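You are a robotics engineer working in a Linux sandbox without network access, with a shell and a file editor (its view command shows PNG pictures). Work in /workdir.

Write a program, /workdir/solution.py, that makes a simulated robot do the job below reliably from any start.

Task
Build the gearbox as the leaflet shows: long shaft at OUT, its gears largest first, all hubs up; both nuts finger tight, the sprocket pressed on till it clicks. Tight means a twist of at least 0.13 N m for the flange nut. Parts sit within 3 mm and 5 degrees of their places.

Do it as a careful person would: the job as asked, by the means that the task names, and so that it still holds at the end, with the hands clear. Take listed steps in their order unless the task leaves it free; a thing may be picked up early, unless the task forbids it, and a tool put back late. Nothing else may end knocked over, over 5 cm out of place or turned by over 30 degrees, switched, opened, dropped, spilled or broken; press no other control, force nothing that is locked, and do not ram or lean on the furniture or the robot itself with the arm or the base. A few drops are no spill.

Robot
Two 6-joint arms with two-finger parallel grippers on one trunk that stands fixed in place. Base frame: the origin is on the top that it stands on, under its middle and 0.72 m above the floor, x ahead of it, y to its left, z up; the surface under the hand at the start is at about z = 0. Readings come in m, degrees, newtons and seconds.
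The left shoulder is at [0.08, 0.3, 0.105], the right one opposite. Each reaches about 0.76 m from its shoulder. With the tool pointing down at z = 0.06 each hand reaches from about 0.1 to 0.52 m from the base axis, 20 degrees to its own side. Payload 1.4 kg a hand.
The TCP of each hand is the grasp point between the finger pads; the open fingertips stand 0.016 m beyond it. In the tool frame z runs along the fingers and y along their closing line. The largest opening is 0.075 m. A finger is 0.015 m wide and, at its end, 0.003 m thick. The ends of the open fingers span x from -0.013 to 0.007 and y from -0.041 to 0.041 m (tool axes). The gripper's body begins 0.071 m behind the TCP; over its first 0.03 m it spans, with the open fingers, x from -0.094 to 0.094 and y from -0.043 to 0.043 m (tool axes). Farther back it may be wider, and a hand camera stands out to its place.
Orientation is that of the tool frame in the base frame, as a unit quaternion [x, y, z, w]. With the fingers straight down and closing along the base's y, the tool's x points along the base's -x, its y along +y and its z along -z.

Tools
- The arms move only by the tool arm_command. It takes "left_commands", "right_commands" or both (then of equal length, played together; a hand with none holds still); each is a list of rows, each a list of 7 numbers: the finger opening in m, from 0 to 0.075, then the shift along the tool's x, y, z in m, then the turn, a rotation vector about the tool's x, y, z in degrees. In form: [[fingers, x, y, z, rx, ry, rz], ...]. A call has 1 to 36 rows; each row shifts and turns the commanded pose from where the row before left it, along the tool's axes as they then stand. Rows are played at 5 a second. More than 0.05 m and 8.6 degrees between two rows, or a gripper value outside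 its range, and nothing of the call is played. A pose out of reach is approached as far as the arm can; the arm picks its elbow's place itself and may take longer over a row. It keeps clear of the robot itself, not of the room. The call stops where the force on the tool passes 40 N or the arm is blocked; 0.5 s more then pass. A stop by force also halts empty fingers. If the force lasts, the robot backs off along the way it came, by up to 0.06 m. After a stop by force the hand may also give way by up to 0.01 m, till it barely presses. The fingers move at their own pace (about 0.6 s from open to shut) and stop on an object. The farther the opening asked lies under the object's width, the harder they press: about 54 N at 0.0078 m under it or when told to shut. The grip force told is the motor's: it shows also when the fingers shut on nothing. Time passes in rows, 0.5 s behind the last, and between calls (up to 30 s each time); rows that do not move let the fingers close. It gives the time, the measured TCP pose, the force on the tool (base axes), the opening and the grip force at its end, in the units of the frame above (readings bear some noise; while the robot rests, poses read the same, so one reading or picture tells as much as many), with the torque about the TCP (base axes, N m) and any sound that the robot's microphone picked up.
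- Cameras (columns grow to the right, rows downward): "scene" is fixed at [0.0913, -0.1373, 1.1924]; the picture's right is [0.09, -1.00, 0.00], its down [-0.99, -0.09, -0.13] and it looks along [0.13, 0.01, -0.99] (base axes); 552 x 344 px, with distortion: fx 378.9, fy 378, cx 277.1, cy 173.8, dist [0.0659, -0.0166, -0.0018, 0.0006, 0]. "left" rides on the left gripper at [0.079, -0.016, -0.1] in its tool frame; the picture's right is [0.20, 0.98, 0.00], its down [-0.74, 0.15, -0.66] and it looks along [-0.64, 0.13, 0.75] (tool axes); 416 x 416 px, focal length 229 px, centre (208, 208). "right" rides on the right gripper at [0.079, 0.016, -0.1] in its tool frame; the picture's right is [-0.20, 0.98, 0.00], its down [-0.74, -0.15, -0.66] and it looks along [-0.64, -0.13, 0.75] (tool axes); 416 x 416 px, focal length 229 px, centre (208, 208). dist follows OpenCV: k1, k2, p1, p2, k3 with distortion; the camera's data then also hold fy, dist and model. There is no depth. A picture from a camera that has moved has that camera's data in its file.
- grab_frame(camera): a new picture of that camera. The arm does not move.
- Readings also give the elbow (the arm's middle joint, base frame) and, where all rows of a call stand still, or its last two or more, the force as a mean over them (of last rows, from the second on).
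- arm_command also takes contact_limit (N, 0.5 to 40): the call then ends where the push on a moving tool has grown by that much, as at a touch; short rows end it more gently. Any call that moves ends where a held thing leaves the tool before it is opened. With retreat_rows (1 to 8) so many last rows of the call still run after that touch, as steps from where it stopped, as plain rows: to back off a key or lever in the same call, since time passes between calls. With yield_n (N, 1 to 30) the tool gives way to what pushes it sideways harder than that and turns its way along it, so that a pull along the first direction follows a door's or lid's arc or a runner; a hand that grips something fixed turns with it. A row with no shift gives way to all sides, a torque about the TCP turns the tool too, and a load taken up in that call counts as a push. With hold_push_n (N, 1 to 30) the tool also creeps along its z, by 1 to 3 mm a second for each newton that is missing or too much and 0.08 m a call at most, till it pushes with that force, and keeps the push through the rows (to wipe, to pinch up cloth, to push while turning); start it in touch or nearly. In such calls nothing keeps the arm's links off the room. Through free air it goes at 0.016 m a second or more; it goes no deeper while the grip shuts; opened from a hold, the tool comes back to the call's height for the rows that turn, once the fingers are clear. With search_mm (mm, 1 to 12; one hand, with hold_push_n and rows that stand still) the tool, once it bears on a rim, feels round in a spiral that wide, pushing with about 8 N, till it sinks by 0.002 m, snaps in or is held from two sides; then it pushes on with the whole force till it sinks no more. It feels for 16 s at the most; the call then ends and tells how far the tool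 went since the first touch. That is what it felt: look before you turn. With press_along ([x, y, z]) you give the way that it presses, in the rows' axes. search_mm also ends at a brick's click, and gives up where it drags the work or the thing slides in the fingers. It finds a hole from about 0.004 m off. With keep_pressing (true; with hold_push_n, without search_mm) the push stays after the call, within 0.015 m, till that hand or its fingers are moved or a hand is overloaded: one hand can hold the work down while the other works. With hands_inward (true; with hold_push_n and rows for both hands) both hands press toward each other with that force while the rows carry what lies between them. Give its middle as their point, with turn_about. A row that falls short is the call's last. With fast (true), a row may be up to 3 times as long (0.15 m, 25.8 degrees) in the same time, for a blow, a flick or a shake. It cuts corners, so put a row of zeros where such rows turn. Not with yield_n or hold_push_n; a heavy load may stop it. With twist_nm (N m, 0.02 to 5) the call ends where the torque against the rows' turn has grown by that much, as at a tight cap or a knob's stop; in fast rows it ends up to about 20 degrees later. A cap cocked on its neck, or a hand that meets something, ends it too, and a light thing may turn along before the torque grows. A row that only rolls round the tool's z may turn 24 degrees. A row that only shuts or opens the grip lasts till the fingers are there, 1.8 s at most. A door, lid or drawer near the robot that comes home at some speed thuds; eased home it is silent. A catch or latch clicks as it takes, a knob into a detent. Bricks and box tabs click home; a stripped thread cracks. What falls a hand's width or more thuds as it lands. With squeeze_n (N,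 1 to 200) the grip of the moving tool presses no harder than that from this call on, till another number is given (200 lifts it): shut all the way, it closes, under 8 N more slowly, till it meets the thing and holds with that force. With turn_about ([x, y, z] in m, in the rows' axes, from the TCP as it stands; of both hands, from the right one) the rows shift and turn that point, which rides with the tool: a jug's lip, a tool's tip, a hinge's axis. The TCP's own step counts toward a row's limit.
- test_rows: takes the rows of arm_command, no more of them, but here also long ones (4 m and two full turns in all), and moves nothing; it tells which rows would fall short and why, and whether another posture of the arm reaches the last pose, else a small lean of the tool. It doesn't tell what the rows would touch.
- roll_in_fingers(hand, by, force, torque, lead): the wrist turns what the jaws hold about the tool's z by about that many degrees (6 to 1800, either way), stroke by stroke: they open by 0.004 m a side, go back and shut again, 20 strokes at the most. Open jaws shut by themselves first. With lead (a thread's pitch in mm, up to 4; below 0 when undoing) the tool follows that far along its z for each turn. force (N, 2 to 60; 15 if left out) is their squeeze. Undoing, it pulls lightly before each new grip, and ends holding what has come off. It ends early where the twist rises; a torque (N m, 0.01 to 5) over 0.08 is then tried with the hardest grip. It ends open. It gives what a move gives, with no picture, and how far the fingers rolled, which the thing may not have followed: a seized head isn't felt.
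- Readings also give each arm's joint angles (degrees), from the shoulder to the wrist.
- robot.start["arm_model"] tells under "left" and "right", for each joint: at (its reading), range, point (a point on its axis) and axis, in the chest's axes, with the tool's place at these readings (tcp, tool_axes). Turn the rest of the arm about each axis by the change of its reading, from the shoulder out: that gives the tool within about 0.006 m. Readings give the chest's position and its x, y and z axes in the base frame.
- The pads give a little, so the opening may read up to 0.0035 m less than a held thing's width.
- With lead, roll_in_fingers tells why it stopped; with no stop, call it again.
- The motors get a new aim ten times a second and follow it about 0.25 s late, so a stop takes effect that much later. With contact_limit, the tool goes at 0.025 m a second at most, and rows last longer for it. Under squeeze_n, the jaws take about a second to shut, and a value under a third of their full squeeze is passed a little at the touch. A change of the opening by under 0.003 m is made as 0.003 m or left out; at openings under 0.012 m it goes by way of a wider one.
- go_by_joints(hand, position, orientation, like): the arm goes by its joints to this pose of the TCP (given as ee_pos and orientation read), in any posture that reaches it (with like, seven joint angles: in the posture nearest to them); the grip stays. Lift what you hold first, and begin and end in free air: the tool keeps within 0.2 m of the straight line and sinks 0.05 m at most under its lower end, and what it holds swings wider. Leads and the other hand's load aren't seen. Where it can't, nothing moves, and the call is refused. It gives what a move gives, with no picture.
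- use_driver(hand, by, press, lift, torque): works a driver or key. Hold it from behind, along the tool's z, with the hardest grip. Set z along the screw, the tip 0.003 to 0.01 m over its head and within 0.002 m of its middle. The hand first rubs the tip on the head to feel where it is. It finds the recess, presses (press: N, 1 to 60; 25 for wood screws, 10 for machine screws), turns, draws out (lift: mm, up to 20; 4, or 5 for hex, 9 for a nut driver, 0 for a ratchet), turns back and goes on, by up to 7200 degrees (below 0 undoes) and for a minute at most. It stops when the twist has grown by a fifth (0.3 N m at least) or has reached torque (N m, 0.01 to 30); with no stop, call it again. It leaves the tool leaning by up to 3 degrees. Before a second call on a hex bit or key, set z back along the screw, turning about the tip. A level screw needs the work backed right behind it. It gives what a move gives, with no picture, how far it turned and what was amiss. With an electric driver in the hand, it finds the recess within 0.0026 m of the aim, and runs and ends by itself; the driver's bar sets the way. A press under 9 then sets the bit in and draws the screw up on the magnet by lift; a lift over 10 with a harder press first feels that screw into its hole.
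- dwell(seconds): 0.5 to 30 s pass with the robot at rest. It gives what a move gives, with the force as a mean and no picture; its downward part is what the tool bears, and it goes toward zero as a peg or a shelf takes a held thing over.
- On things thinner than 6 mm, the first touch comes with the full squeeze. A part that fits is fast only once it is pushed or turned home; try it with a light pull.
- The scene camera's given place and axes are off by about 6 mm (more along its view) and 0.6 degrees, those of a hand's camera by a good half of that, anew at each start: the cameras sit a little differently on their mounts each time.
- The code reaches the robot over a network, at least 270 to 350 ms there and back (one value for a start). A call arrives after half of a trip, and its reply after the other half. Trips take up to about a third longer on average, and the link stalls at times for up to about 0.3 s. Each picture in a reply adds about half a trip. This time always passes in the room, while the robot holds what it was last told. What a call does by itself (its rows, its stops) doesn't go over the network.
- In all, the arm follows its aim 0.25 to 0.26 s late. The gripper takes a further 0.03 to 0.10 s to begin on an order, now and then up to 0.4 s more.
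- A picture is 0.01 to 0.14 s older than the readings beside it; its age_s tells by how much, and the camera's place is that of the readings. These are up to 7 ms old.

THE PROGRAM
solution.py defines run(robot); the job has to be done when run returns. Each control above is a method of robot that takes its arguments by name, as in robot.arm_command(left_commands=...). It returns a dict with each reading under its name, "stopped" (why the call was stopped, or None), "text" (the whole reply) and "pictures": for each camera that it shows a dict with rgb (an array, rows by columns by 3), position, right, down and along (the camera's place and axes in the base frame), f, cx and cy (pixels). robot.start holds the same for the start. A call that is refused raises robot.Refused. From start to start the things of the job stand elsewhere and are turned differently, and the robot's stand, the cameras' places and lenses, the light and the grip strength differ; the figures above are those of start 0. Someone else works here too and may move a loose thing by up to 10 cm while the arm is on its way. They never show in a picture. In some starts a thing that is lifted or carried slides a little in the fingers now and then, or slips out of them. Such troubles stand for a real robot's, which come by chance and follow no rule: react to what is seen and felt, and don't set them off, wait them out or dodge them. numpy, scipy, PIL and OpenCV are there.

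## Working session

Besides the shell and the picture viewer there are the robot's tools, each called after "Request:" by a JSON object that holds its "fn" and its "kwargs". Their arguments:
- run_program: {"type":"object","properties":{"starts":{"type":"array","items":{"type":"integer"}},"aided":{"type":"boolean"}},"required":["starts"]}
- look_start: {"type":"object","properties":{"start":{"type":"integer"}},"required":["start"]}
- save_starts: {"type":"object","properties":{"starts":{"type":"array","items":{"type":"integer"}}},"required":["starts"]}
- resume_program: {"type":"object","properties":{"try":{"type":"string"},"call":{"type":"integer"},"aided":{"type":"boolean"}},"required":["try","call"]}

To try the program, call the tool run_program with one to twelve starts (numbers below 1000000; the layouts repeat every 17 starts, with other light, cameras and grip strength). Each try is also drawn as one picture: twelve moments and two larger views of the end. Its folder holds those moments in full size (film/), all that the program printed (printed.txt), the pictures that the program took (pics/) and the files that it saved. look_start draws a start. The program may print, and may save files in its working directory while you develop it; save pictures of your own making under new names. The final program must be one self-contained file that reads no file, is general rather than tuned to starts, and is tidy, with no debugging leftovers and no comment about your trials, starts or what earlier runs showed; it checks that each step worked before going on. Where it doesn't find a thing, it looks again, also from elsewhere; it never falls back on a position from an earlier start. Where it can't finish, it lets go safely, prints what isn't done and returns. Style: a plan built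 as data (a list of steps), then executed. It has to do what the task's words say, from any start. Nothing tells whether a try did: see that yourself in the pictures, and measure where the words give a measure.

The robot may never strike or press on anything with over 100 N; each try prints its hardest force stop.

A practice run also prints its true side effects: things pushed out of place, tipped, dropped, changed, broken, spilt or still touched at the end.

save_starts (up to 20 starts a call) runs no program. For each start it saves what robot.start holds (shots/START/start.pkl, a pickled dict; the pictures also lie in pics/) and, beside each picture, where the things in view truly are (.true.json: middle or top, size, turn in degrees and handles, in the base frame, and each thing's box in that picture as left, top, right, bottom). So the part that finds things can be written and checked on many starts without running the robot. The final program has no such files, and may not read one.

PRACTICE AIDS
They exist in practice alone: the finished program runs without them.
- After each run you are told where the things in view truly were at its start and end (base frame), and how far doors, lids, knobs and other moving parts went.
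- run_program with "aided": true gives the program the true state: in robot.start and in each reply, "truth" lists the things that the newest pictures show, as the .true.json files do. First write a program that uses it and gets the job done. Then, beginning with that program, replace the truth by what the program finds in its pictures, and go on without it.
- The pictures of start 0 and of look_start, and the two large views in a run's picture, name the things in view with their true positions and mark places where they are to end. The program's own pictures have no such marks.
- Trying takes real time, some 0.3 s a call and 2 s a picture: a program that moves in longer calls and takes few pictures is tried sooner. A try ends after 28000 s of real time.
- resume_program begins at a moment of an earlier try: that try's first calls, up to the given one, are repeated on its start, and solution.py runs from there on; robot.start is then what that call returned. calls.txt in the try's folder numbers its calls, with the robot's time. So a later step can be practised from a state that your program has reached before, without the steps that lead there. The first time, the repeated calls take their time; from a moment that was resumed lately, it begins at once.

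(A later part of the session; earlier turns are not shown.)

```bash
cd /workdir; cat src/g_search.py; cat src/h_rescue.py src/j_plan.py
```

```text
# -------------------------------------------------------------------- search

PART_KINDS = list(dict.fromkeys(KINDS[3:]))


def window_of(shape):
    """How far a thing may be from where the votes put it."""
    return sigmas_of(0.5, 2 if shape.period >= np.pi else 30 * bool(shape.period), 2, 1)


@dataclass(frozen=True)
class Outlook:
    """A pose of a hand, its camera's view from there, and how well that shows each cell of the bench."""
    arm: Arm
    pose: np.ndarray
    view: View
    quality: np.ndarray


class Scout(Room):
    """Finds the housing, the leaflet and the parts with the hands' cameras."""

    def __init__(self, robot):
        super().__init__(robot)
        self.cells, self.outlooks, self.mistakes = None, [], []

    def draw_in(self, arm, inward=0.0, tilt=10 * DEG):
        """Lifts the hand and draws it toward the arm's foot, which needs no knowledge of the room."""
        goal = arm.poised(-np.sign(arm.foot[1]) * inward, NEAREST, tilt=tilt)
        up = self.column(arm, arm.pose, 0.19)
        arm.follow(up + self.sweep(arm, up[-1], goal) + [goal])
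        arm.learn_trail(0.9)

    def spot_housing(self, arm):
        """Goes through a new picture for the housing, allowing that the camera looks higher or lower than told."""
        view, shape = self.picture(arm), self.housing.shape
        believed, outward = view.pose, level(heading(arm.pose[:3, 3] - arm.foot))
        for pitch in np.array([0, 4, -4]) * DEG:
            view.pose = twisted(believed, np.r_[np.cross(Z, outward) * pitch, 0, 0, 0])
            for _, pose in candidates([Overhead(view, arm.foot + 0.36 * outward, 0.3, 0.004)], shape, 5):
                match = Outline(view, shape, pose, []).match(np.diag(sigmas_of(4, 4, 8, 15) ** 2))
                if match and match.share > 0.65 and match.count > 300:
                    seen = believed @ inverse(view.pose) @ twisted(pose, match.twist)
                    guess = upright(seen[:3, 3] * [1, 1, 0], heading(seen[:3, 0]))
                    half_turn = upright([0, 0, 0], np.pi * (guess[0, 0] < 0))
                    self.housing.put(None, guess @ half_turn, sigmas_of(0.02, 10, 100, 0.1))
                    information = np.diag(sigmas_of(1, 1, 6, 6) ** -2)
                    self.belief.update(self.housing.slope_against(arm.camera), self.MATCH_NOISE, information,
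                                       information @ twist_between(guess, seen))
                    return True
        return False

    def find_housing(self):
        for arm in self.arms:
            self.draw_in(arm, 10 * DEG)
        for tilt, inward, arm in itertools.product((10, 22), (10, 40, -20, 65), self.arms):
            self.draw_in(arm, inward * DEG, tilt * DEG)
            if self.spot_housing(arm):
                return
        raise Trouble("found no housing")

    def find_leaflet(self, views):
        """Goes through views of the housing, with their poses in its frame, for the leaflet behind it."""
        overheads = [Overhead(view, [0.22, 0], 0.45, 0.004) for view in views]
        for score, pose in candidates(overheads, self.leaflet.shape, 20, np.arange(-21, 22, 1.5) * DEG):
            if score > 0.3 and LEAFLET_ZONE < pose[0, 3] < BENCH_BACK * MM:
                return self.leaflet.put(self.housing, pose, np.zeros(6))

    def stand_before(self, arm, back, roll):
        """Takes the hand that far before the housing, rolled by so many degrees, if there is room."""
        toward = self.housing.position - arm.foot
        pose = arm.poised(heading(toward), max(length(toward) - back, NEAREST), roll * DEG, 10 * DEG)
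        if pose is None or self.clearance(arm, pose, self.hull(arm), self.solids()) < 0.015:
            return False
        self.travel(arm, pose)
        return True

    def get_bearings(self, arm, stops):
        """Learns how the arm errs from looks at the housing; gives the views that showed it, in its frame."""
        self.park(self.other(arm))
        views = []
        for stop in stops:
            if self.stand_before(arm, *stop) and self.look(arm, self.housing)[0]:
                views.append(self.view.posed(inverse(self.housing.pose) @ self.view.pose))
                if self.leaflet.known:
                    self.discover(arm)
        return views

    def vacant(self, point, view, *but):
        """Whether a part could stand there, in plain sight."""
        x, y, _ = carry(inverse(self.housing.pose), point) / MM
        sight = np.linspace(point, view.eye, 30)
        return (BENCH_FRONT < x < BENCH_BACK and abs(y) < BENCH_HALF and self.leaflet_gaps(sight).min() > 0.005
                and gaps(np.array([[*point[:2], 0.008, 0]]), self.solids(*but)) > 0.006)

    def likeness(self, shape, pose, vote):
        """How much the last picture looks like a thing of that shape there."""
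        score = vote * self.view.paint_match(shape, pose)
        if shape.teeth and score > 0.2:
            score *= 2 * self.view.teeth_match(shape, pose)
        match = score > 0.2 and Outline(self.view, shape, pose, self.solids(self.rack, *self.parts)).match(np.diag(window_of(shape) ** 2))
        return score * match.share ** 2 if match and match.count >= 14 else 0.0

    def discover(self, arm):
        """Goes through the last picture for parts that are not known to be where it shows them."""
        view, found = self.view, []
        overhead = Overhead(view, view.aim, 0.26, 0.002)
        for kind in PART_KINDS:
            for vote, pose in candidates([overhead], SHAPES[kind], 8):
                pose = shifted(pose, ("shaft" in kind) * RACK_FOOT * MM * Z)
                found.append((self.likeness(SHAPES[kind], pose, vote), kind, pose))
        for score, kind, pose in sorted(found, key=lambda entry: -entry[0]):
            spot = pose[:3, 3]
            rival = max((other for other, name, at in found if name != kind and length(at[:3, 3] - spot) < 0.02), default=0)
            astray = [part for part in self.parts if part.kind == kind and not self.seen.get(part) and not (part.dropped and "shaft" in kind) and
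                      (not part.known or not part.parent and length(part.position - spot) < 0.16)]
            if score > max(0.2, rival + 0.06) and astray:
                part = min(astray, key=lambda part: (not part.known or length(part.position - spot) > 0.03, part.known))
                if self.vacant(spot, view, part, *[self.rack] * ("shaft" in kind)) and not (part.dropped and self.distrust(part, pose) < 1):
                    self.adopt(arm, part, pose)
        shafts = self.named("long shaft"), self.named("short shaft")
        if not self.rack.known and all(shaft.known for shaft in shafts):
            first, second = (shaft.position * [1, 1, 0] for shaft in shafts)
            self.rack.put(None, upright((first + second) / 2, heading(second - first) - np.pi / 2), sigmas_of(0.05, 3, 10, 0.2))

    def adopt(self, arm, part, pose):
        window = window_of(part.shape)
        part.put(None, pose, sigmas_of(0.3, window[2] / DEG, 100, 0.3))
        self.seen[part] = part.known = bool(self.sight(arm, self.view, part, window))
        part.fallen = False
        self.view.pose = arm.camera.pose

    def coverage(self, view, points, solids):
        """How well a view shows a part at each of these points."""
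        sight = view.eye - points
        quality = np.clip((0.48 - length(sight)) / 0.12, 0, 1) * np.clip((sight[:, 2] / length(sight) - 0.45) / 0.25, 0, 1)
        for offset in (X, -X, Y, -Y):
            near = np.flatnonzero(quality)
            if len(near):
                quality[near] *= view.shows(view.project(points[near] + 0.03 * offset))
        near = np.flatnonzero(quality)
        quality[near] *= ~hidden_by(points[near], view.eye, solids, -0.008)
        quality[near] *= self.leaflet_gaps(np.linspace(points[near], view.eye, 12)).min(0) > 0.005
        return quality

    def plan_outlooks(self):
        """Lists the poses from which a hand can look at the bench, with what each would show."""
        grid = itertools.product(range(BENCH_FRONT + 20, BENCH_BACK - 10, 30), range(30 - BENCH_HALF, BENCH_HALF, 30), [10])
        cells, solids = carry(self.housing.pose, np.array(list(grid)) * MM), self.solids(*self.parts)
        self.cells = np.array([cell for cell in cells if self.leaflet_gaps(cell) > 0.02 and gaps(np.array([[*cell, 0]]), solids) > 0.01])
        for arm in self.arms:
            blank, hull = View(self.robot.start["pictures"][arm.side]).posed(arm.camera.pose), hull_balls(arm.side, OPEN)
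            blank.hide_gripper(arm.pose, OPEN)
            for swing, reach, roll in itertools.product(np.arange(-130, 131, 15) * DEG, np.arange(0.18, 0.55, 0.07), np.arange(-90, 91, 45) * DEG):
                pose = arm.poised(swing, reach, roll)
                if pose is not None and self.clearance(arm, pose, hull, solids) > 0.03:
                    view = blank.posed(pose @ arm.camera.local)
                    self.outlooks.append(Outlook(arm, pose, view, self.coverage(view, self.cells, solids)))

    def effort(self, outlook):
        arm, other = outlook.arm, self.other(outlook.arm)
        twist = twist_between(arm.pose, outlook.pose)
        return 1 + length(twist[:3]) / 5 + length(twist[3:]) + (other.miss(self.rests[other]) > 0.03) / 2

    def look_from(self, outlook):
        """Goes there and looks for parts; tells whether it got there."""
        arm = outlook.arm
        try:
            self.park(self.other(arm))
            arm.opening = OPEN
            self.travel(arm, outlook.pose)
        except Trouble:
            return False
        self.look(arm)
        self.discover(arm)
        return True

    def relief(self, part, grid):
        """The least and the most height at which a fallen part could rest on each cell."""
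        solids = np.vstack([thing.solids() for thing in self.known(part, self.leaflet)])
        broad = solids[(solids[:, 2] > 0.015) | (solids[:, 4] < 0.04)] + [0, 0, 0, 0, 0.01]
        tops = heights(grid, self.solids(part, self.rack), -4 * MM) + np.float32(self.leaflet_gaps(grid + 0.02 * Z) < -0.005)
        return tops, heights(grid, broad, 4 * MM)

    def misplace(self, part):
        """Notes that a part is not as it was believed to be."""
        part.known = False
        self.mistakes.append((part, part.pose))

    def distrust(self, part, pose):
        """A factor for a find that has proved wrong before, or that is the other shaft."""
        poses = [wrong for thing, wrong in self.mistakes if thing is part and part.dropped]
        poses += 3 * [other.pose for other in self.parts if other is not part and other.shape.slender and part.shape.slender]
        return 0.8 ** sum(length((wrong - pose)[:2, 3]) < 0.02 and wrong[:3, 2] @ pose[:3, 2] > 0.9 for wrong in poses)

    def inspect(self, part, point):
        """Looks at a place from three sides for a part that may lie any way up."""
        solids, shape, views, eyes = self.solids(part), part.shape.lying, [], []
        spots = point * [1, 1, 0] + np.array(list(itertools.product(*[np.arange(-2, 3) * 0.02] * 2, [0.02])))
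        spots[:, 2] += heights(spots, solids, 0.008)
        worths = [self.coverage(outlook.view, spots, solids).mean() / self.effort(outlook) ** 0.3 for outlook in self.outlooks]
        while len(views) < 3 and len(eyes) < 6 and not part.known:
            apart = [min([1, *(length(outlook.view.eye - eye) / 0.15 for eye in eyes)]) for outlook in self.outlooks]
            outlook = self.outlooks[np.argmax(np.multiply(worths, apart))]
            eyes.append(outlook.view.eye)
            if self.look_from(outlook):
                views.append(self.view)
        if part.known or not views or not shape.fallen:
            return
        overheads = [Overhead(view, point, 0.09 + shape.tall / 2, 2 * MM + shape.tall / 150) for view in views]
        found = []
        for vote, pose in fallen_candidates(overheads, shape, *self.relief(part, overheads[0].grid), 24):
            if fallen_paint(views, shape, pose) > 0.1:
                likeness, pose = fit_fallen(views, shape, pose, solids)
                found.append((vote * likeness * self.distrust(part, pose), pose))
        score, pose = max(found, key=lambda entry: entry[0], default=(0, None))
        if score > 0.2:
            if part.kind == "bearing" and pose[2, 2] < 0:
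                pose = pose @ frame(DOWN, shape.tall * Z)
            rest = bedded(shape, pose)
            part.put(None, *((pose, sigmas_of(4, 4, 4, 3)) if rest is None else (rest, sigmas_of(1, 4, 4, 0.7))))
            part.dropped, part.fallen = True, part.leaning or not shape.slender

    def hunches(self, part):
        """Places in the last picture that look somewhat like the part, upright or fallen."""
        view, shape = self.view, part.shape.lying
        if not shape.fallen:
            found = candidates([Overhead(view, view.aim, 0.26, 0.002)], shape, 2)
            return [pose[:3, 3] for vote, pose in found if vote > 0.28 and self.vacant(pose[:3, 3], view)]
        overhead = Overhead(view, view.aim, 0.26, 3 * MM)
        tops, supports = self.relief(part, overhead.grid)
        found = fallen_candidates([overhead], shape, tops, 0 * supports, 12)
        return [shape.middle(pose) for vote, pose in found if vote * fallen_paint([view], shape, pose) > 0.5
                and self.vacant(shape.middle(pose) * [1, 1, 0], view)]

    def survey_bench(self, chances, looks):
        """Looks again and again where the chances left are best; yields after each look."""
        outlooks = list(self.outlooks)
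        for _ in range(looks):
            outlook = outlooks.pop(int(np.argmax([chances @ outlook.quality / self.effort(outlook) for outlook in outlooks])))
            if self.look_from(outlook):
                chances = chances * (1 - 0.9 * self.coverage(self.view, self.cells, self.solids(*self.parts)))
                yield

    def search(self, part, around=None):
        """Looks for a part where it was lost, at what looks like it on the bench, and in the housing."""
        inspected, chances = [], np.ones(len(self.cells))

        def follow_up(points):
            for point in points:
                if not part.known and all(length((point - other)[:2]) > 0.05 for other in inspected):
                    inspected.append(point)
                    self.inspect(part, point)
            return part.known

        if around is not None:
            chances = np.exp(-length(self.cells - around * [1, 1, 0]) / 0.1)
            if follow_up([around] + [self.housing.position] * int(length((around - self.housing.position)[:2]) < 0.14)):
                return
        for _ in self.survey_bench(chances, 22):
            if part.known or len(inspected) < 8 and follow_up(self.hunches(part)[:2]):
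                return
        follow_up(carry(self.housing.pose, np.array([[0, 0, 0], [0.08, 0.07, 0], [0.08, -0.07, 0]])))

    def survey(self):
        self.find_housing()
        for arm in self.arms:
            self.choose_rest(arm)
        for stops in (((0.12, 0), (0.06, 0), (0.04, 25), (0.06, -25)), ((0.15, 15), (0.15, -15), (0.02, 40), (0.02, -40))):
            views = self.get_bearings(self.arm, stops)
            if len(views) > 1:
                self.find_leaflet(views)
            if self.leaflet.known:
                break
        else:
            raise Trouble("the hand's camera does not show the housing with a leaflet behind it")
        self.get_bearings(self.other(self.arm), ((0.2, 0), (0.17, 25), (0.2, -25)))
        self.plan_outlooks()
        for _ in self.survey_bench(np.ones(len(self.cells)), 16):
            if all(part.known for part in self.parts):
                break


# -------------------------------------------------------------- fallen parts


def holds_on(thing):
    """The tool's poses in a part's own frame, each with a cost and the part's width there.

    A hub is taken where it is in reach, else the body; a shaft is stood up most easily by its upper end.
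    """
    shape = thing.shape
    (_, _, radius, foot, top), hub = shape.solids[0], shape.solids[-1]
    stations = [(max((foot + top) / 2, 3), 0)] + [(top - 30, -12 * DEG)] * shape.slender
    for spin, tilt in itertools.product(ALL_ROUND, np.arange(-180, 180, 4) * DEG):
        if hub[2] < radius and -50 * DEG < tilt < 95 * DEG:
            yield abs(tilt), grasp_pose(thing.kind, 0 * Z, spin, tilt), GRIPS[thing.kind].width
        else:
            axes = tool_axes(spin, tilt)
            yield from ((abs(tilt) + cost, frame(axes, height * MM * Z - axes @ PINCH), 2 * radius * MM) for height, cost in stations)


class Rescuer(Handler):
    """Picks up a part that lies any way up."""

    def fallen_grasp(self, thing):
        """The arm, hold and opening that point the fingers most nearly toward the part's foot."""
        solids, options, best, least = self.solids(thing), [], None, np.inf
        for cost, hold, width in holds_on(thing):
            pose = thing.pose @ hold
            options += [(cost + abs(pose[2, 1]) + self.misgiving(arm, thing.position, yaw_of(pose)) / 6 + 0.05 * (arm is not self.arm),
                         arm, hold, width) for arm in self.arms if pose[2, 2] < -0.55 and abs(pose[2, 1]) < 0.55]
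        for cost, arm, hold, width in sorted(options, key=lambda option: option[0]):
            for spare in (WIDE_SPARE, CLOSE_FIT) if cost < least and arm.slack(thing.pose @ hold) > 0 else ():
                opening = min(width + spare, OPEN)
                hull = hull_balls(arm.side, opening)
                rise = shortfall(thing.pose @ hold, hull)
                gap = self.room_behind(arm, shifted(thing.pose @ hold, rise * Z), hull, solids) if rise < 3.5 * MM else -np.inf
                full = cost + 50 * rise + 0.3 * (spare < WIDE_SPARE) + 60 * max(4 * MM - gap, 0)
                if gap > -MM and full < least:
                    best, least = (arm, hold, opening), full
        return best

    def pick_fallen(self, thing):
        """Takes the part; gives the arm that holds it."""
        grasp = self.fallen_grasp(thing)
        if not grasp:
            self.misplace(thing)
            raise Trouble(f"found no way to take the fallen {thing.kind}")
        arm, hold, opening = grasp
        axes, hull = (thing.pose @ hold)[:3, :3], hull_balls(arm.side, opening)

        def goal(distance=0.0):
            pose = frame(axes, carry(thing.pose @ hold, PINCH) - axes @ PINCH)
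            return backed(shifted(pose, shortfall(pose, hull) * Z), distance)

        self.park(self.other(arm))
        self.failures.append((arm, thing.position, yaw_of(goal())))
        arm.opening = opening
        self.travel(arm, goal(WAY_OUT[-1]))
        self.confirm(arm, thing, hidden=True)
        arm.settle(goal(0.03), 1.5 * MM, 2)
        self.confirm(arm, thing, hidden=True)
        arm.settle(goal(), 1.2 * MM, 5)
        self.shut_on(arm, thing, lambda width: width > EMPTY)
        self.failures.pop()
        seen = inverse(arm.pose) @ thing.pose
        axes = tool_axes(0, tilt_against(seen)).T
        thing.put(arm, frame(axes, thing.shape.middle(seen) * [1, 0, 1] - axes[:, 2] * thing.shape.tall / 2), sigmas_of(3, 3, 1.5, 1.5))
        return arm


# ---------------------------------------------------------------------- plan

@dataclass(frozen=True)
class Step:
    """A part, the place of its foot in the housing (mm), how it is fitted, and how that is checked and finished."""
    kind: str
    y: float
    z: float
    fit: Callable
    finish: Callable

    def __str__(self):
        return self.kind + {0: "", 1: " on the IN side", -1: " on the OUT side"}[np.sign(self.y)]


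GEAR_PAIRS = [("small red gear", "large red gear"), ("small yellow gear", "large yellow gear"),
              ("large blue gear", "small blue gear"), ("large green gear", "small green gear")]
PLAN = [
    Step("bearing", OUT, SEAT_FLOOR, Builder.fit_bearing, Builder.level_bearing),
    Step("bearing", IN, SEAT_FLOOR, Builder.fit_bearing, Builder.level_bearing),
    Step("short shaft", IN, SHAFT_FOOT, Builder.fit_shaft, Builder.check_shaft),
    Step("long shaft", OUT, SHAFT_FOOT, Builder.fit_shaft, Builder.check_shaft),
    *(Step(kind, y, GEAR_FOOT + tier * GEAR_TALL, Builder.fit_gear, Builder.mesh_gear)
      for tier, pair in enumerate(GEAR_PAIRS) for kind, y in zip(pair, (IN, OUT))),
    Step("bridge", 0, POST_TOP, Builder.fit_bridge, Builder.level_bridge),
    Step("nut", POST_Y, NUT_FOOT, Builder.fit_nut, Builder.tighten_nut),
    Step("nut", -POST_Y, NUT_FOOT, Builder.fit_nut, Builder.tighten_nut),
    Step("sprocket", OUT, SPROCKET_FOOT, Builder.fit_sprocket, Builder.click_sprocket),
]


class Job(Builder):
    """Goes through the plan, and tries a step again where it fails."""

    ATTEMPTS = 8

    def __init__(self, robot):
        super().__init__(robot)
        self.fitted = []

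    def choose(self, kind):
        """The part of a kind that is under way, has gone astray, or else is nearest."""
        def rank(part):
            astray = part.fallen or not part.known and part.position.any()
            return not part.parent, not astray, not part.known, length(part.position - self.arm.foot)

        return min((part for part in self.parts if part.kind == kind and part not in self.fitted), key=rank)

    def recover(self, part, step):
        """Finds a lost part and stands a fallen one up, unless it has fallen into its place."""
        searches = 0
        for _ in range(12):
            off = length((part.position - self.place(step.y, 0))[:2])
            if part.fallen and not part.leaning and off < (3.5 if part.known else 8) * MM:
                part.put(self.housing, inverse(self.housing.pose) @ part.pose, sigmas_of(2, 10, 1, 4))
                part.fallen = False
            elif not part.known and searches < 2:
                self.search(part, part.position if part.position.any() else None)
                searches = 0 if part.known else searches + 1
            elif not part.known:
                raise Lost(f"found no {part.kind}")
            elif part.fallen:
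                self.set_aside(self.pick_fallen(part))
            else:
                return
        raise Trouble(f"the {part.kind} does not stay upright")

    def draw_back(self):
        """Notes a part that has left the fingers, and lifts the hands clear."""
        for arm in self.arms:
            arm.play(arm.still(2))
            part = arm.held
            if part and arm.width < EMPTY:
                part.put(None, part.pose, ON_TABLE)
                arm.held, part.known, part.dropped, part.fallen = None, False, True, True
            if not arm.held:
                arm.set_opening(max(arm.opening, min(arm.width + CLOSE_FIT, OPEN)))
            arm.play(arm.rows((self.column(arm, arm.eased(), 0.17) or [])[1:], 0.015))

    def carry_out(self, step):
        for attempt in range(self.ATTEMPTS):
            try:
                if attempt:
                    self.draw_back()
                for arm in self.arms:
                    self.set_aside(arm)
                part = self.choose(step.kind)
                self.recover(part, step)
                if part.parent is not self.housing:
                    step.fit(self, part, step.y, step.z)
                step.finish(self, part, step.y, step.z)
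                return self.fitted.append(part)
            except Trouble as trouble:
                print(f"{step}: {trouble}")
        raise Lost(f"gave up on the {step}")

    def clear_away(self):
        """Puts down what is still held and takes the hands away from the work."""
        self.draw_back()
        for arm in self.rests:
            try:
                self.set_aside(arm)
                self.park(arm)
            except Trouble as trouble:
                print(trouble)


def run(robot):
    job = Job(robot)
    try:
        job.survey()
        for step in PLAN:
            job.carry_out(step)
    except (Trouble, Lost, robot.Refused) as trouble:
        print(trouble)
    job.clear_away()
    left = PLAN[len(job.fitted):]
    print("Not done: " + ", ".join(map(str, left)) if left else "The gearbox is built.")
```

```bash
cd /workdir; cat src/h_handling.py
```

```text
# ------------------------------------------------------------------ handling

@dataclass(frozen=True)
class Grip:
    """The fingertips' height over a part's foot, its width there, and the turn between its pairs of flats.

    sway scales how far pictures may change the held part's lean; on a small part they hardly show it.
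    """
    tip: float
    width: float
    period: float = 0.0
    sway: float = 1.0

    def doubt(self, sigmas):
        return sigmas * [self.sway, self.sway, 1, 1, 1, 1]

    def fits(self, width):
        return -4.5 * MM < width - self.width < 1.5 * MM


GRIPS = {"bearing": Grip(7 * MM, 35 * MM), "long shaft": Grip(60 * MM, 15 * MM), "short shaft": Grip(40 * MM, 15 * MM),
         "bridge": Grip(2 * MM, 38 * MM, np.pi), "nut": Grip(5 * MM, 15 * MM, 60 * DEG, 0.25), "sprocket": Grip(6.5 * MM, 27 * MM),
         **{name: Grip(12 * MM, 26 * MM) for name in TEETH}}
TILTS = np.r_[0:46:5, -6:-31:-6] * DEG
ALL_ROUND = np.arange(0, 360, 15) * DEG
WIDE_SPARE, SPARE, CLOSE_FIT, EMPTY = np.array([24, 16, 8, 6]) * MM
WAY_OUT, HIGHEST_DROP = (0.015, 0.035, 0.06), 0.035
ATTITUDES = list(itertools.product(np.arange(-24, 25, 12) * DEG, np.arange(-28, 69, 4) * DEG, np.array([0, 90, -90]) * DEG, (0, 3 * MM, 6 * MM)))
DIP, SLIDE_FORCE = 3 * MM, 2.0
FRESH_GRIP = np.array([0.7 * DEG, 1.5 * DEG, 0.7 * DEG, MM, 0.4 * MM, MM])


def grasp_pose(kind, foot, yaw, tilt):
    """The tool's pose on an upright part with its foot there."""
    axes = tool_axes(yaw, tilt)
    return frame(axes, foot + (GRIPS[kind].tip + TIP_BEYOND * np.cos(tilt) + TIP_HALF * abs(np.sin(tilt))) * Z - axes @ PINCH)


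def poke_pose(arm, point, attitude):
    """The tool's pose with the shut fingertips at a point; an attitude is a turn, tilt and roll, and how far they stop short."""
    yaw, tilt, roll, short = attitude
    outward = heading(point - arm.foot)
    axes = tool_axes(outward + yaw, tilt) @ turn(roll * Z)
    return frame(axes, point - short * level(outward) - axes @ FINGERTIP)


def shortfall(pose, hull):
    """How far the hand must be raised to stay just clear of the bench."""
    return max(MM - (carry(pose, hull[:, :3])[:, 2] - 1.25 * hull[:, 3]).min(), 0)


def backed(pose, distance):
    return shifted(pose, -distance * pose[:3, 2])


def tilt_cost(tilt):
    return 1.5 * tilt + 5 * max(tilt - 25 * DEG, 0) if tilt >= 0 else 0.5 - 3 * tilt


def yaw_of(tool):
    return heading(tool[:3, 1]) - np.pi / 2


def tilt_against(local):
    """The tool's tilt that has a thing upright, given the thing's pose in the tool's frame."""
    return np.arctan2(-local[0, 2], -local[2, 2])


@dataclass(frozen=True)
class Grasp:
    cost: float
    arm: Arm
    yaw: float
    tilt: float


@dataclass(frozen=True)
class Berth:
    """Where a part is taken or left: its foot, the straight way up from there, and the tool's possible headings."""
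    foot: np.ndarray
    rise: float
    yaws: np.ndarray
    spare: float = SPARE
    sunk: float = 0.0
    tilts: tuple = (-np.pi, np.pi)


class Handler(Scout):
    """Picks parts up, puts them down, and slides them within reach."""

    def __init__(self, robot):
        super().__init__(robot)
        self.failures = []

    def misgiving(self, arm, point, yaw):
        """A cost for coming at a point the way that has failed there."""
        return sum(3 * np.exp(-(wrap(yaw - way) / (30 * DEG)) ** 2) for who, where, way in self.failures
                   if who is arm and length(where - point) < 0.02)

    def berth_of(self, thing):
        period = GRIPS[thing.kind].period
        across = heading(thing.pose[:3, 0]) + np.pi / 2
        yaws = across + np.arange(0, 2 * np.pi - 0.01, period) if period else ALL_ROUND
        return Berth(thing.position, 0.025, yaws)

    def best_grasp(self, arm, thing, berth, tilt):
        """The best heading of the tool at a berth, or None."""
        if not berth.tilts[0] <= tilt <= berth.tilts[1]:
            return None
        hull, solids = hull_balls(arm.side, GRIPS[thing.kind].width + berth.spare), self.solids(thing)
        outward, best = heading(berth.foot - arm.linkage.base), None
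        for yaw in sorted(berth.yaws, key=lambda yaw: abs(wrap(yaw - outward))):
            pose = grasp_pose(thing.kind, berth.foot, yaw, tilt)
            cost = 0.6 * abs(wrap(yaw - outward)) + tilt_cost(tilt) + self.misgiving(arm, berth.foot, yaw)
            slack = min(arm.slack(pose), arm.slack(shifted(pose, berth.rise * Z)))
            if slack < 2 * DEG or best and cost > best.cost:
                continue
            column = self.column(arm, shifted(pose, berth.rise * Z), 0.16)
            if column is None:
                continue
            gap = self.clearance(arm, pose, hull, solids) + berth.sunk
            if gap > 0.002:
                gap = min(gap, *(self.clearance(arm, above, hull, solids) for above in column[::2]))
            cost += max(0.018 - gap, 0) ** 2 / 0.008 ** 2 + max(6 * DEG - slack, 0) / (4 * DEG)
            if gap > 0.002 and (not best or cost < best.cost):
                best = Grasp(cost, arm, yaw, tilt)
        return best

    def best_pair(self, arm, thing, source, target):
        """The cheapest grasp at one berth and its counterpart at the other, or None."""
        pairs = []
        for tilt in TILTS:
            leave = self.best_grasp(arm, thing, target, tilt)
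            take = leave and self.best_grasp(arm, thing, source, tilt)
            if take:
                pairs.append((take, leave))
        return min(pairs, key=lambda pair: pair[0].cost + pair[1].cost, default=None)

    def pick(self, thing, grasp):
        arm, grip = grasp.arm, GRIPS[thing.kind]
        offset = grasp.yaw - heading(thing.pose[:3, 0])

        def goal(height=0.0):
            yaw = heading(thing.pose[:3, 0]) + offset if grip.period else grasp.yaw
            return shifted(grasp_pose(thing.kind, thing.position, yaw, grasp.tilt), height * Z)

        self.park(self.other(arm))
        self.failures.append((arm, thing.position, grasp.yaw))
        arm.opening = grip.width + SPARE
        clear = thing.shape.tall - grip.tip
        self.travel(arm, arm.lifted(goal(), goal(clear + 0.055)[2, 3]))
        self.belief.loosen(thing.slot, ON_TABLE * [0, 0, 1, 1, 1, 0])
        self.confirm(arm, thing)
        arm.settle(arm.lifted(goal(), goal(clear + 0.008)[2, 3]), 1.5 * MM, 2)
        self.confirm(arm, thing, hidden=True)
        arm.settle(goal(), 1.2 * MM, 5)
        self.close_on(arm, thing)
        self.failures.pop()

    def confirm(self, arm, thing, hidden=False):
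        """Makes sure that a part is still there, and notes where neighbours have got to."""
        believed, there = thing.position, self.look(arm, thing)[0]
        thing.known = there = hidden if there is None else there
        if not there or any(self.seen.get(part) is False and not part.parent for part in self.parts):
            self.discover(arm)
        if not thing.known:
            self.misplace(thing)
        if not thing.known or not there and length(thing.position - believed) > 8 * MM:
            raise Trouble(f"the {thing.kind} is not where it was")

    def shut_on(self, arm, thing, fits):
        arm.set_opening(0)
        if not fits(arm.width):
            if thing.dropped:
                self.misplace(thing)
            raise Trouble(f"the fingers did not close on the {thing.kind} as they should")
        arm.held = thing

    def close_on(self, arm, thing):
        """Grips an upright part, which centres it between the fingers and turns its flats to them."""
        grip = GRIPS[thing.kind]
        self.shut_on(arm, thing, grip.fits)
        yaw, own = yaw_of(arm.pose), heading(thing.pose[:3, 0])
        own -= wrap(own + np.pi / 2 - yaw, grip.period) if grip.period else 0
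        pinch = carry(arm.pose, PINCH)
        foot = thing.position - level(yaw + np.pi / 2) * ((thing.position - pinch) @ level(yaw + np.pi / 2))
        thing.put(arm, inverse(arm.pose) @ upright(foot, own), grip.doubt(FRESH_GRIP))

    def holding(self, arm, foot, yaw):
        """The tool's pose that has the held part upright with its foot there."""
        pose = inverse(arm.held.local)
        return upright(foot, yaw - yaw_of(pose)) @ pose

    def pitched(self, arm, pitch):
        """The tool's pose that has the held part pitched about the closing line, just touching the bench at the origin."""
        pose, shape = frame(turn(pitch * Y)) @ self.holding(arm, 0 * Z, 0), arm.held.shape
        part = pose @ arm.held.local
        return shifted(pose, -shape.middle(part) * [1, 1, 0] - carry(part, shape.rims)[:, 2].min() * Z)

    def let_go(self, arm, parent, local, sigmas, opening=None):
        thing, arm.held = arm.held, None
        arm.set_opening(opening or GRIPS[thing.kind].width + CLOSE_FIT)
        thing.put(parent, local, sigmas)

    def free_spots(self, thing, arms):
        """Places on the table that these arms reach and that leave the most room round the thing."""
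        own, solids = np.array(thing.shape.solids) * MM, self.solids(thing)
        balls = np.c_[carry(upright(0.005 * Z, heading(thing.pose[:3, 0])), own[:, :3] * [1, 1, 0]), own[:, 2]]
        spots = []
        for spot in itertools.product(np.arange(0.14, 0.48, 0.02), np.arange(-0.5, 0.51, 0.02), [0.0]):
            reaches = [length((spot - arm.linkage.base)[:2]) for arm in arms]
            if min(reaches) > NEAREST and max(reaches) < 0.48 and self.leaflet_gaps(balls[:, :3] + spot).min() > 0.11:
                room = gaps(balls + [*spot, 0], solids)
                if room > 0.012:
                    spots.append((0.2 * max(max(reaches), 0.36) + max(0.24 - min(reaches), 0) - room + 0.02 * length(spot - thing.position), spot))
        roomy = [spot for _, spot in sorted(spots)]
        return spaced(roomy, 10) + spaced(sorted(roomy, key=lambda spot: length(spot - arms[-1].foot)), 6)

    def fetch(self, thing, arm, target):
        """Gets the thing into this arm's hand, by way of the table if it can't take it as the target needs."""
        for _ in range(6):
            source = self.berth_of(thing)
            direct = self.best_pair(arm, thing, source, target)
            cost, detour = total(direct) - 2.0, None
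            for giver in self.arms if cost > 1.0 and not (direct and thing.shape.slender) else ():
                if all(self.best_grasp(giver, thing, source, tilt) is None for tilt in TILTS):
                    continue
                for spot in self.free_spots(thing, [arm, giver]):
                    stage = Berth(spot, 0.025, source.yaws)
                    onward = self.best_pair(arm, thing, stage, target)
                    there = total(onward) < cost and self.best_pair(giver, thing, source, stage)
                    if there and total(onward) + total(there) / 2 < cost:
                        cost, detour = total(onward) + total(there) / 2, (spot, *there)
                        if total(onward) < 3.0:
                            break
            if detour:
                spot, take, leave = detour
                self.pick(thing, take)
                self.put_down(take.arm, upright(spot, leave.yaw))
                take.arm.follow([shifted(take.arm.pose, 0.025 * Z)])
            elif direct:
                self.pick(thing, direct[0])
                return direct[1]
            elif thing.shape.slender or not self.slide(thing):
                break
        raise Trouble(f"found no way to take the {thing.kind}")

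    def slide_ends(self, arm, thing):
        """Where straight and free slides could end, the best place to take the thing from first."""
        own, solids, yaws, ends = thing.solids(), self.solids(thing), self.berth_of(thing).yaws, []
        for angle in heading(arm.foot - thing.position) + np.arange(0, 360, 18) * DEG:
            for count in range(1, 11):
                shift = 0.02 * count * level(angle)
                balls, end = np.c_[own[:, :2] + shift[:2], np.full(len(own), 0.005), own[:, 2]], thing.position + shift
                if gaps(balls, solids) < 0.008 or (self.leaflet_gaps(balls[:, :3]) - balls[:, 3]).min() < 0.01:
                    break
                if count % 2 == 0:
                    grasps = (self.best_grasp(arm, thing, Berth(end, 0.025, yaws), tilt) for tilt in TILTS[2:10:2])
                    cost = min((grasp.cost for grasp in grasps if grasp), default=10 + 40 * length(end - arm.foot))
                    ends.append((cost + 10 * length(shift), end))
        return [end for _, end in sorted(ends, key=lambda entry: entry[0])]

    def slide_attitude(self, arm, thing, end):
        """The most upright attitude of the shut fingers that leaves room all the way, or None."""
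        hull, solids = hull_balls(arm.side, 0), self.solids(thing)
        points = np.linspace(thing.position, end, 2 + int(length(end - thing.position) / 0.02)) + (thing.shape.tall - DIP) * Z
        for attitude in sorted(ATTITUDES, key=lambda way: abs(way[1] - 15 * DEG) + abs(way[0]) + way[3] / MM * 5 * DEG + self.misgiving(arm, thing.position, way[2])):
            poses = [poke_pose(arm, point, attitude) for point in points]
            if all(arm.slack(pose) > 0.5 * DEG and self.clearance(arm, pose, hull, solids) > 0.005 for pose in poses):
                columns = [self.column(arm, pose, 0.16) for pose in (poses[0], poses[-1])]
                if all(columns) and all(self.clearance(arm, pose, hull, solids) > 0.005 for column in columns for pose in column):
                    return attitude
        return None

    def slide(self, thing):
        """Draws a part that can't be gripped nearer, with the fingertips in its bore; tells whether there was a way."""
        arm = min(self.arms, key=lambda arm: length(arm.foot - thing.position))
        ways = ((end, self.slide_attitude(arm, thing, end)) for end in self.slide_ends(arm, thing)[:25])
        end, attitude = next((way for way in ways if way[1]), (None, None))
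        if not attitude:
            return False

        def over(foot, height):
            pose = poke_pose(arm, foot + (thing.shape.tall - DIP) * Z, attitude)
            return arm.lifted(pose, pose[2, 3] + height) if height else pose

        self.park(self.other(arm))
        self.failures.append((arm, thing.position, attitude[2]))
        arm.opening = 0.0
        self.travel(arm, over(thing.position, 0.06))
        self.belief.loosen(thing.slot, ON_TABLE * [0, 0, 1, 1, 1, 0])
        for height in (0.025, 0.012):
            self.confirm(arm, thing, hidden=height < 0.02)
            arm.settle(over(thing.position, height), 2 * MM, 3)
        self.confirm(arm, thing, hidden=True)
        track = np.linspace(thing.position, end, 2 + int(length(end - thing.position) / 0.006))
        poses = [arm.linkage.pushing(over(foot, 0), -SLIDE_FORCE * Z) for foot in track]
        arm.follow([over(track[0], 0), poses[0]], 4 * MM, 2)
        arm.follow(poses + [over(end, 0), over(end, 0.015), over(end, 0.06)], 0.01)
        thing.put(None, upright(end, heading(thing.pose[:3, 0])), sigmas_of(0.3, 5, 8, 0.3))
        self.confirm(arm, thing)
        return True

    def put_down(self, arm, place, pitch=0.0, spare=SPARE):
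        """Sets the held part on the bench; one that is not upright there has to be found again."""
        thing = arm.held

        def goal(height):
            return shifted(place @ self.pitched(arm, pitch), height * Z)

        self.travel(arm, arm.lifted(goal(0), goal(0.02)[2, 3]))
        for _ in range(1 + thing.shape.slender):
            self.look(arm, thing)
            arm.settle(goal(0.008), MM, 2)
        arm.follow([goal(height) for height in (0.003, 0, -0.002, -0.003)])
        rest = upright(thing.shape.middle(thing.pose) * [1, 1, 0], heading(thing.pose[:3, 0]))
        self.let_go(arm, None, rest, sigmas_of(0.3, 30 if thing.fallen else 3, 4, 0.3), arm.width + spare)
        thing.fallen, thing.known = False, abs(pitch) < 10 * DEG

    def room_behind(self, arm, pose, hull, solids):
        """The least clearance at a pose and on the way out from it, first along the fingers and then up."""
        poses = [pose] + [backed(pose, distance) for distance in WAY_OUT]
        column = min(map(arm.slack, poses)) > 2.5 * DEG and self.column(arm, poses[-1], 0.17)
        return min(self.clearance(arm, pose, hull, solids) for pose in poses + column[2::2]) if column else -np.inf

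    def landings(self, arm, hull):
        """Places to let go of the held part at, with its pitch and the tool's pose there; the most upright come first.

        A shaft must stand or lie, while other parts topple onto their foot. A part that stays down points its foot outward.
        """
        thing, shaft, options = arm.held, arm.held.shape.slender, []
        spots = self.free_spots(thing, [self.arm, arm]) + (self.free_spots(thing, [arm]) if arm is not self.arm else [])
        for pitch in np.arange(-180, 181, 90 if shaft else 4) * DEG:
            pose = self.pitched(arm, pitch)
            drop = shortfall(pose, hull)
            if pose[2, 2] < -0.2 and drop <= (0 if shaft and not pitch else HIGHEST_DROP):
                for (rank, spot), yaw in itertools.product(enumerate(spots), ALL_ROUND):
                    aside = wrap(yaw - heading(spot - arm.foot))
                    cost = abs(pitch) + 7 * drop + 0.01 * rank + 0.02 * abs(aside) + 0.15 * np.sin(pitch) * np.cos(aside)
                    place = upright(spot + drop * Z, yaw)
                    options.append((cost, place, pitch, place @ pose))
        return [option[1:] for option in sorted(options, key=lambda option: option[0])]

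    def set_aside(self, arm):
        """Puts what the hand holds, if anything, on a free spot of the bench, as nearly upright as the arm can turn it."""
        thing = arm.held
        if not thing:
            return
        hull, solids = hull_balls(arm.side, min(arm.width + WIDE_SPARE, OPEN)), self.solids(thing)
        body = np.c_[carry(thing.local, thing.shape.rims), np.full(len(thing.shape.rims), 0.011)]
        for place, pitch, pose in self.landings(arm, hull):
            if (arm.slack(pose) > 4 * DEG and self.column(arm, pose, 0.17)
                    and self.room_behind(arm, pose, np.vstack([hull, body]), solids) > 4 * MM):
                self.put_down(arm, place, pitch, WIDE_SPARE)
                return arm.follow([backed(arm.pose, distance) for distance in WAY_OUT], 0.015)
        raise Trouble(f"found no place to put the {thing.kind} down")


def spaced(spots, count):
    """The first few spots that lie well apart."""
    chosen = []
    for spot in map(np.array, spots):
        if len(chosen) < count and all(length(spot - other) > 0.035 for other in chosen):
            chosen.append(spot)
    return chosen


def total(pair):
    return pair[0].cost + pair[1].cost if pair else np.inf
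```

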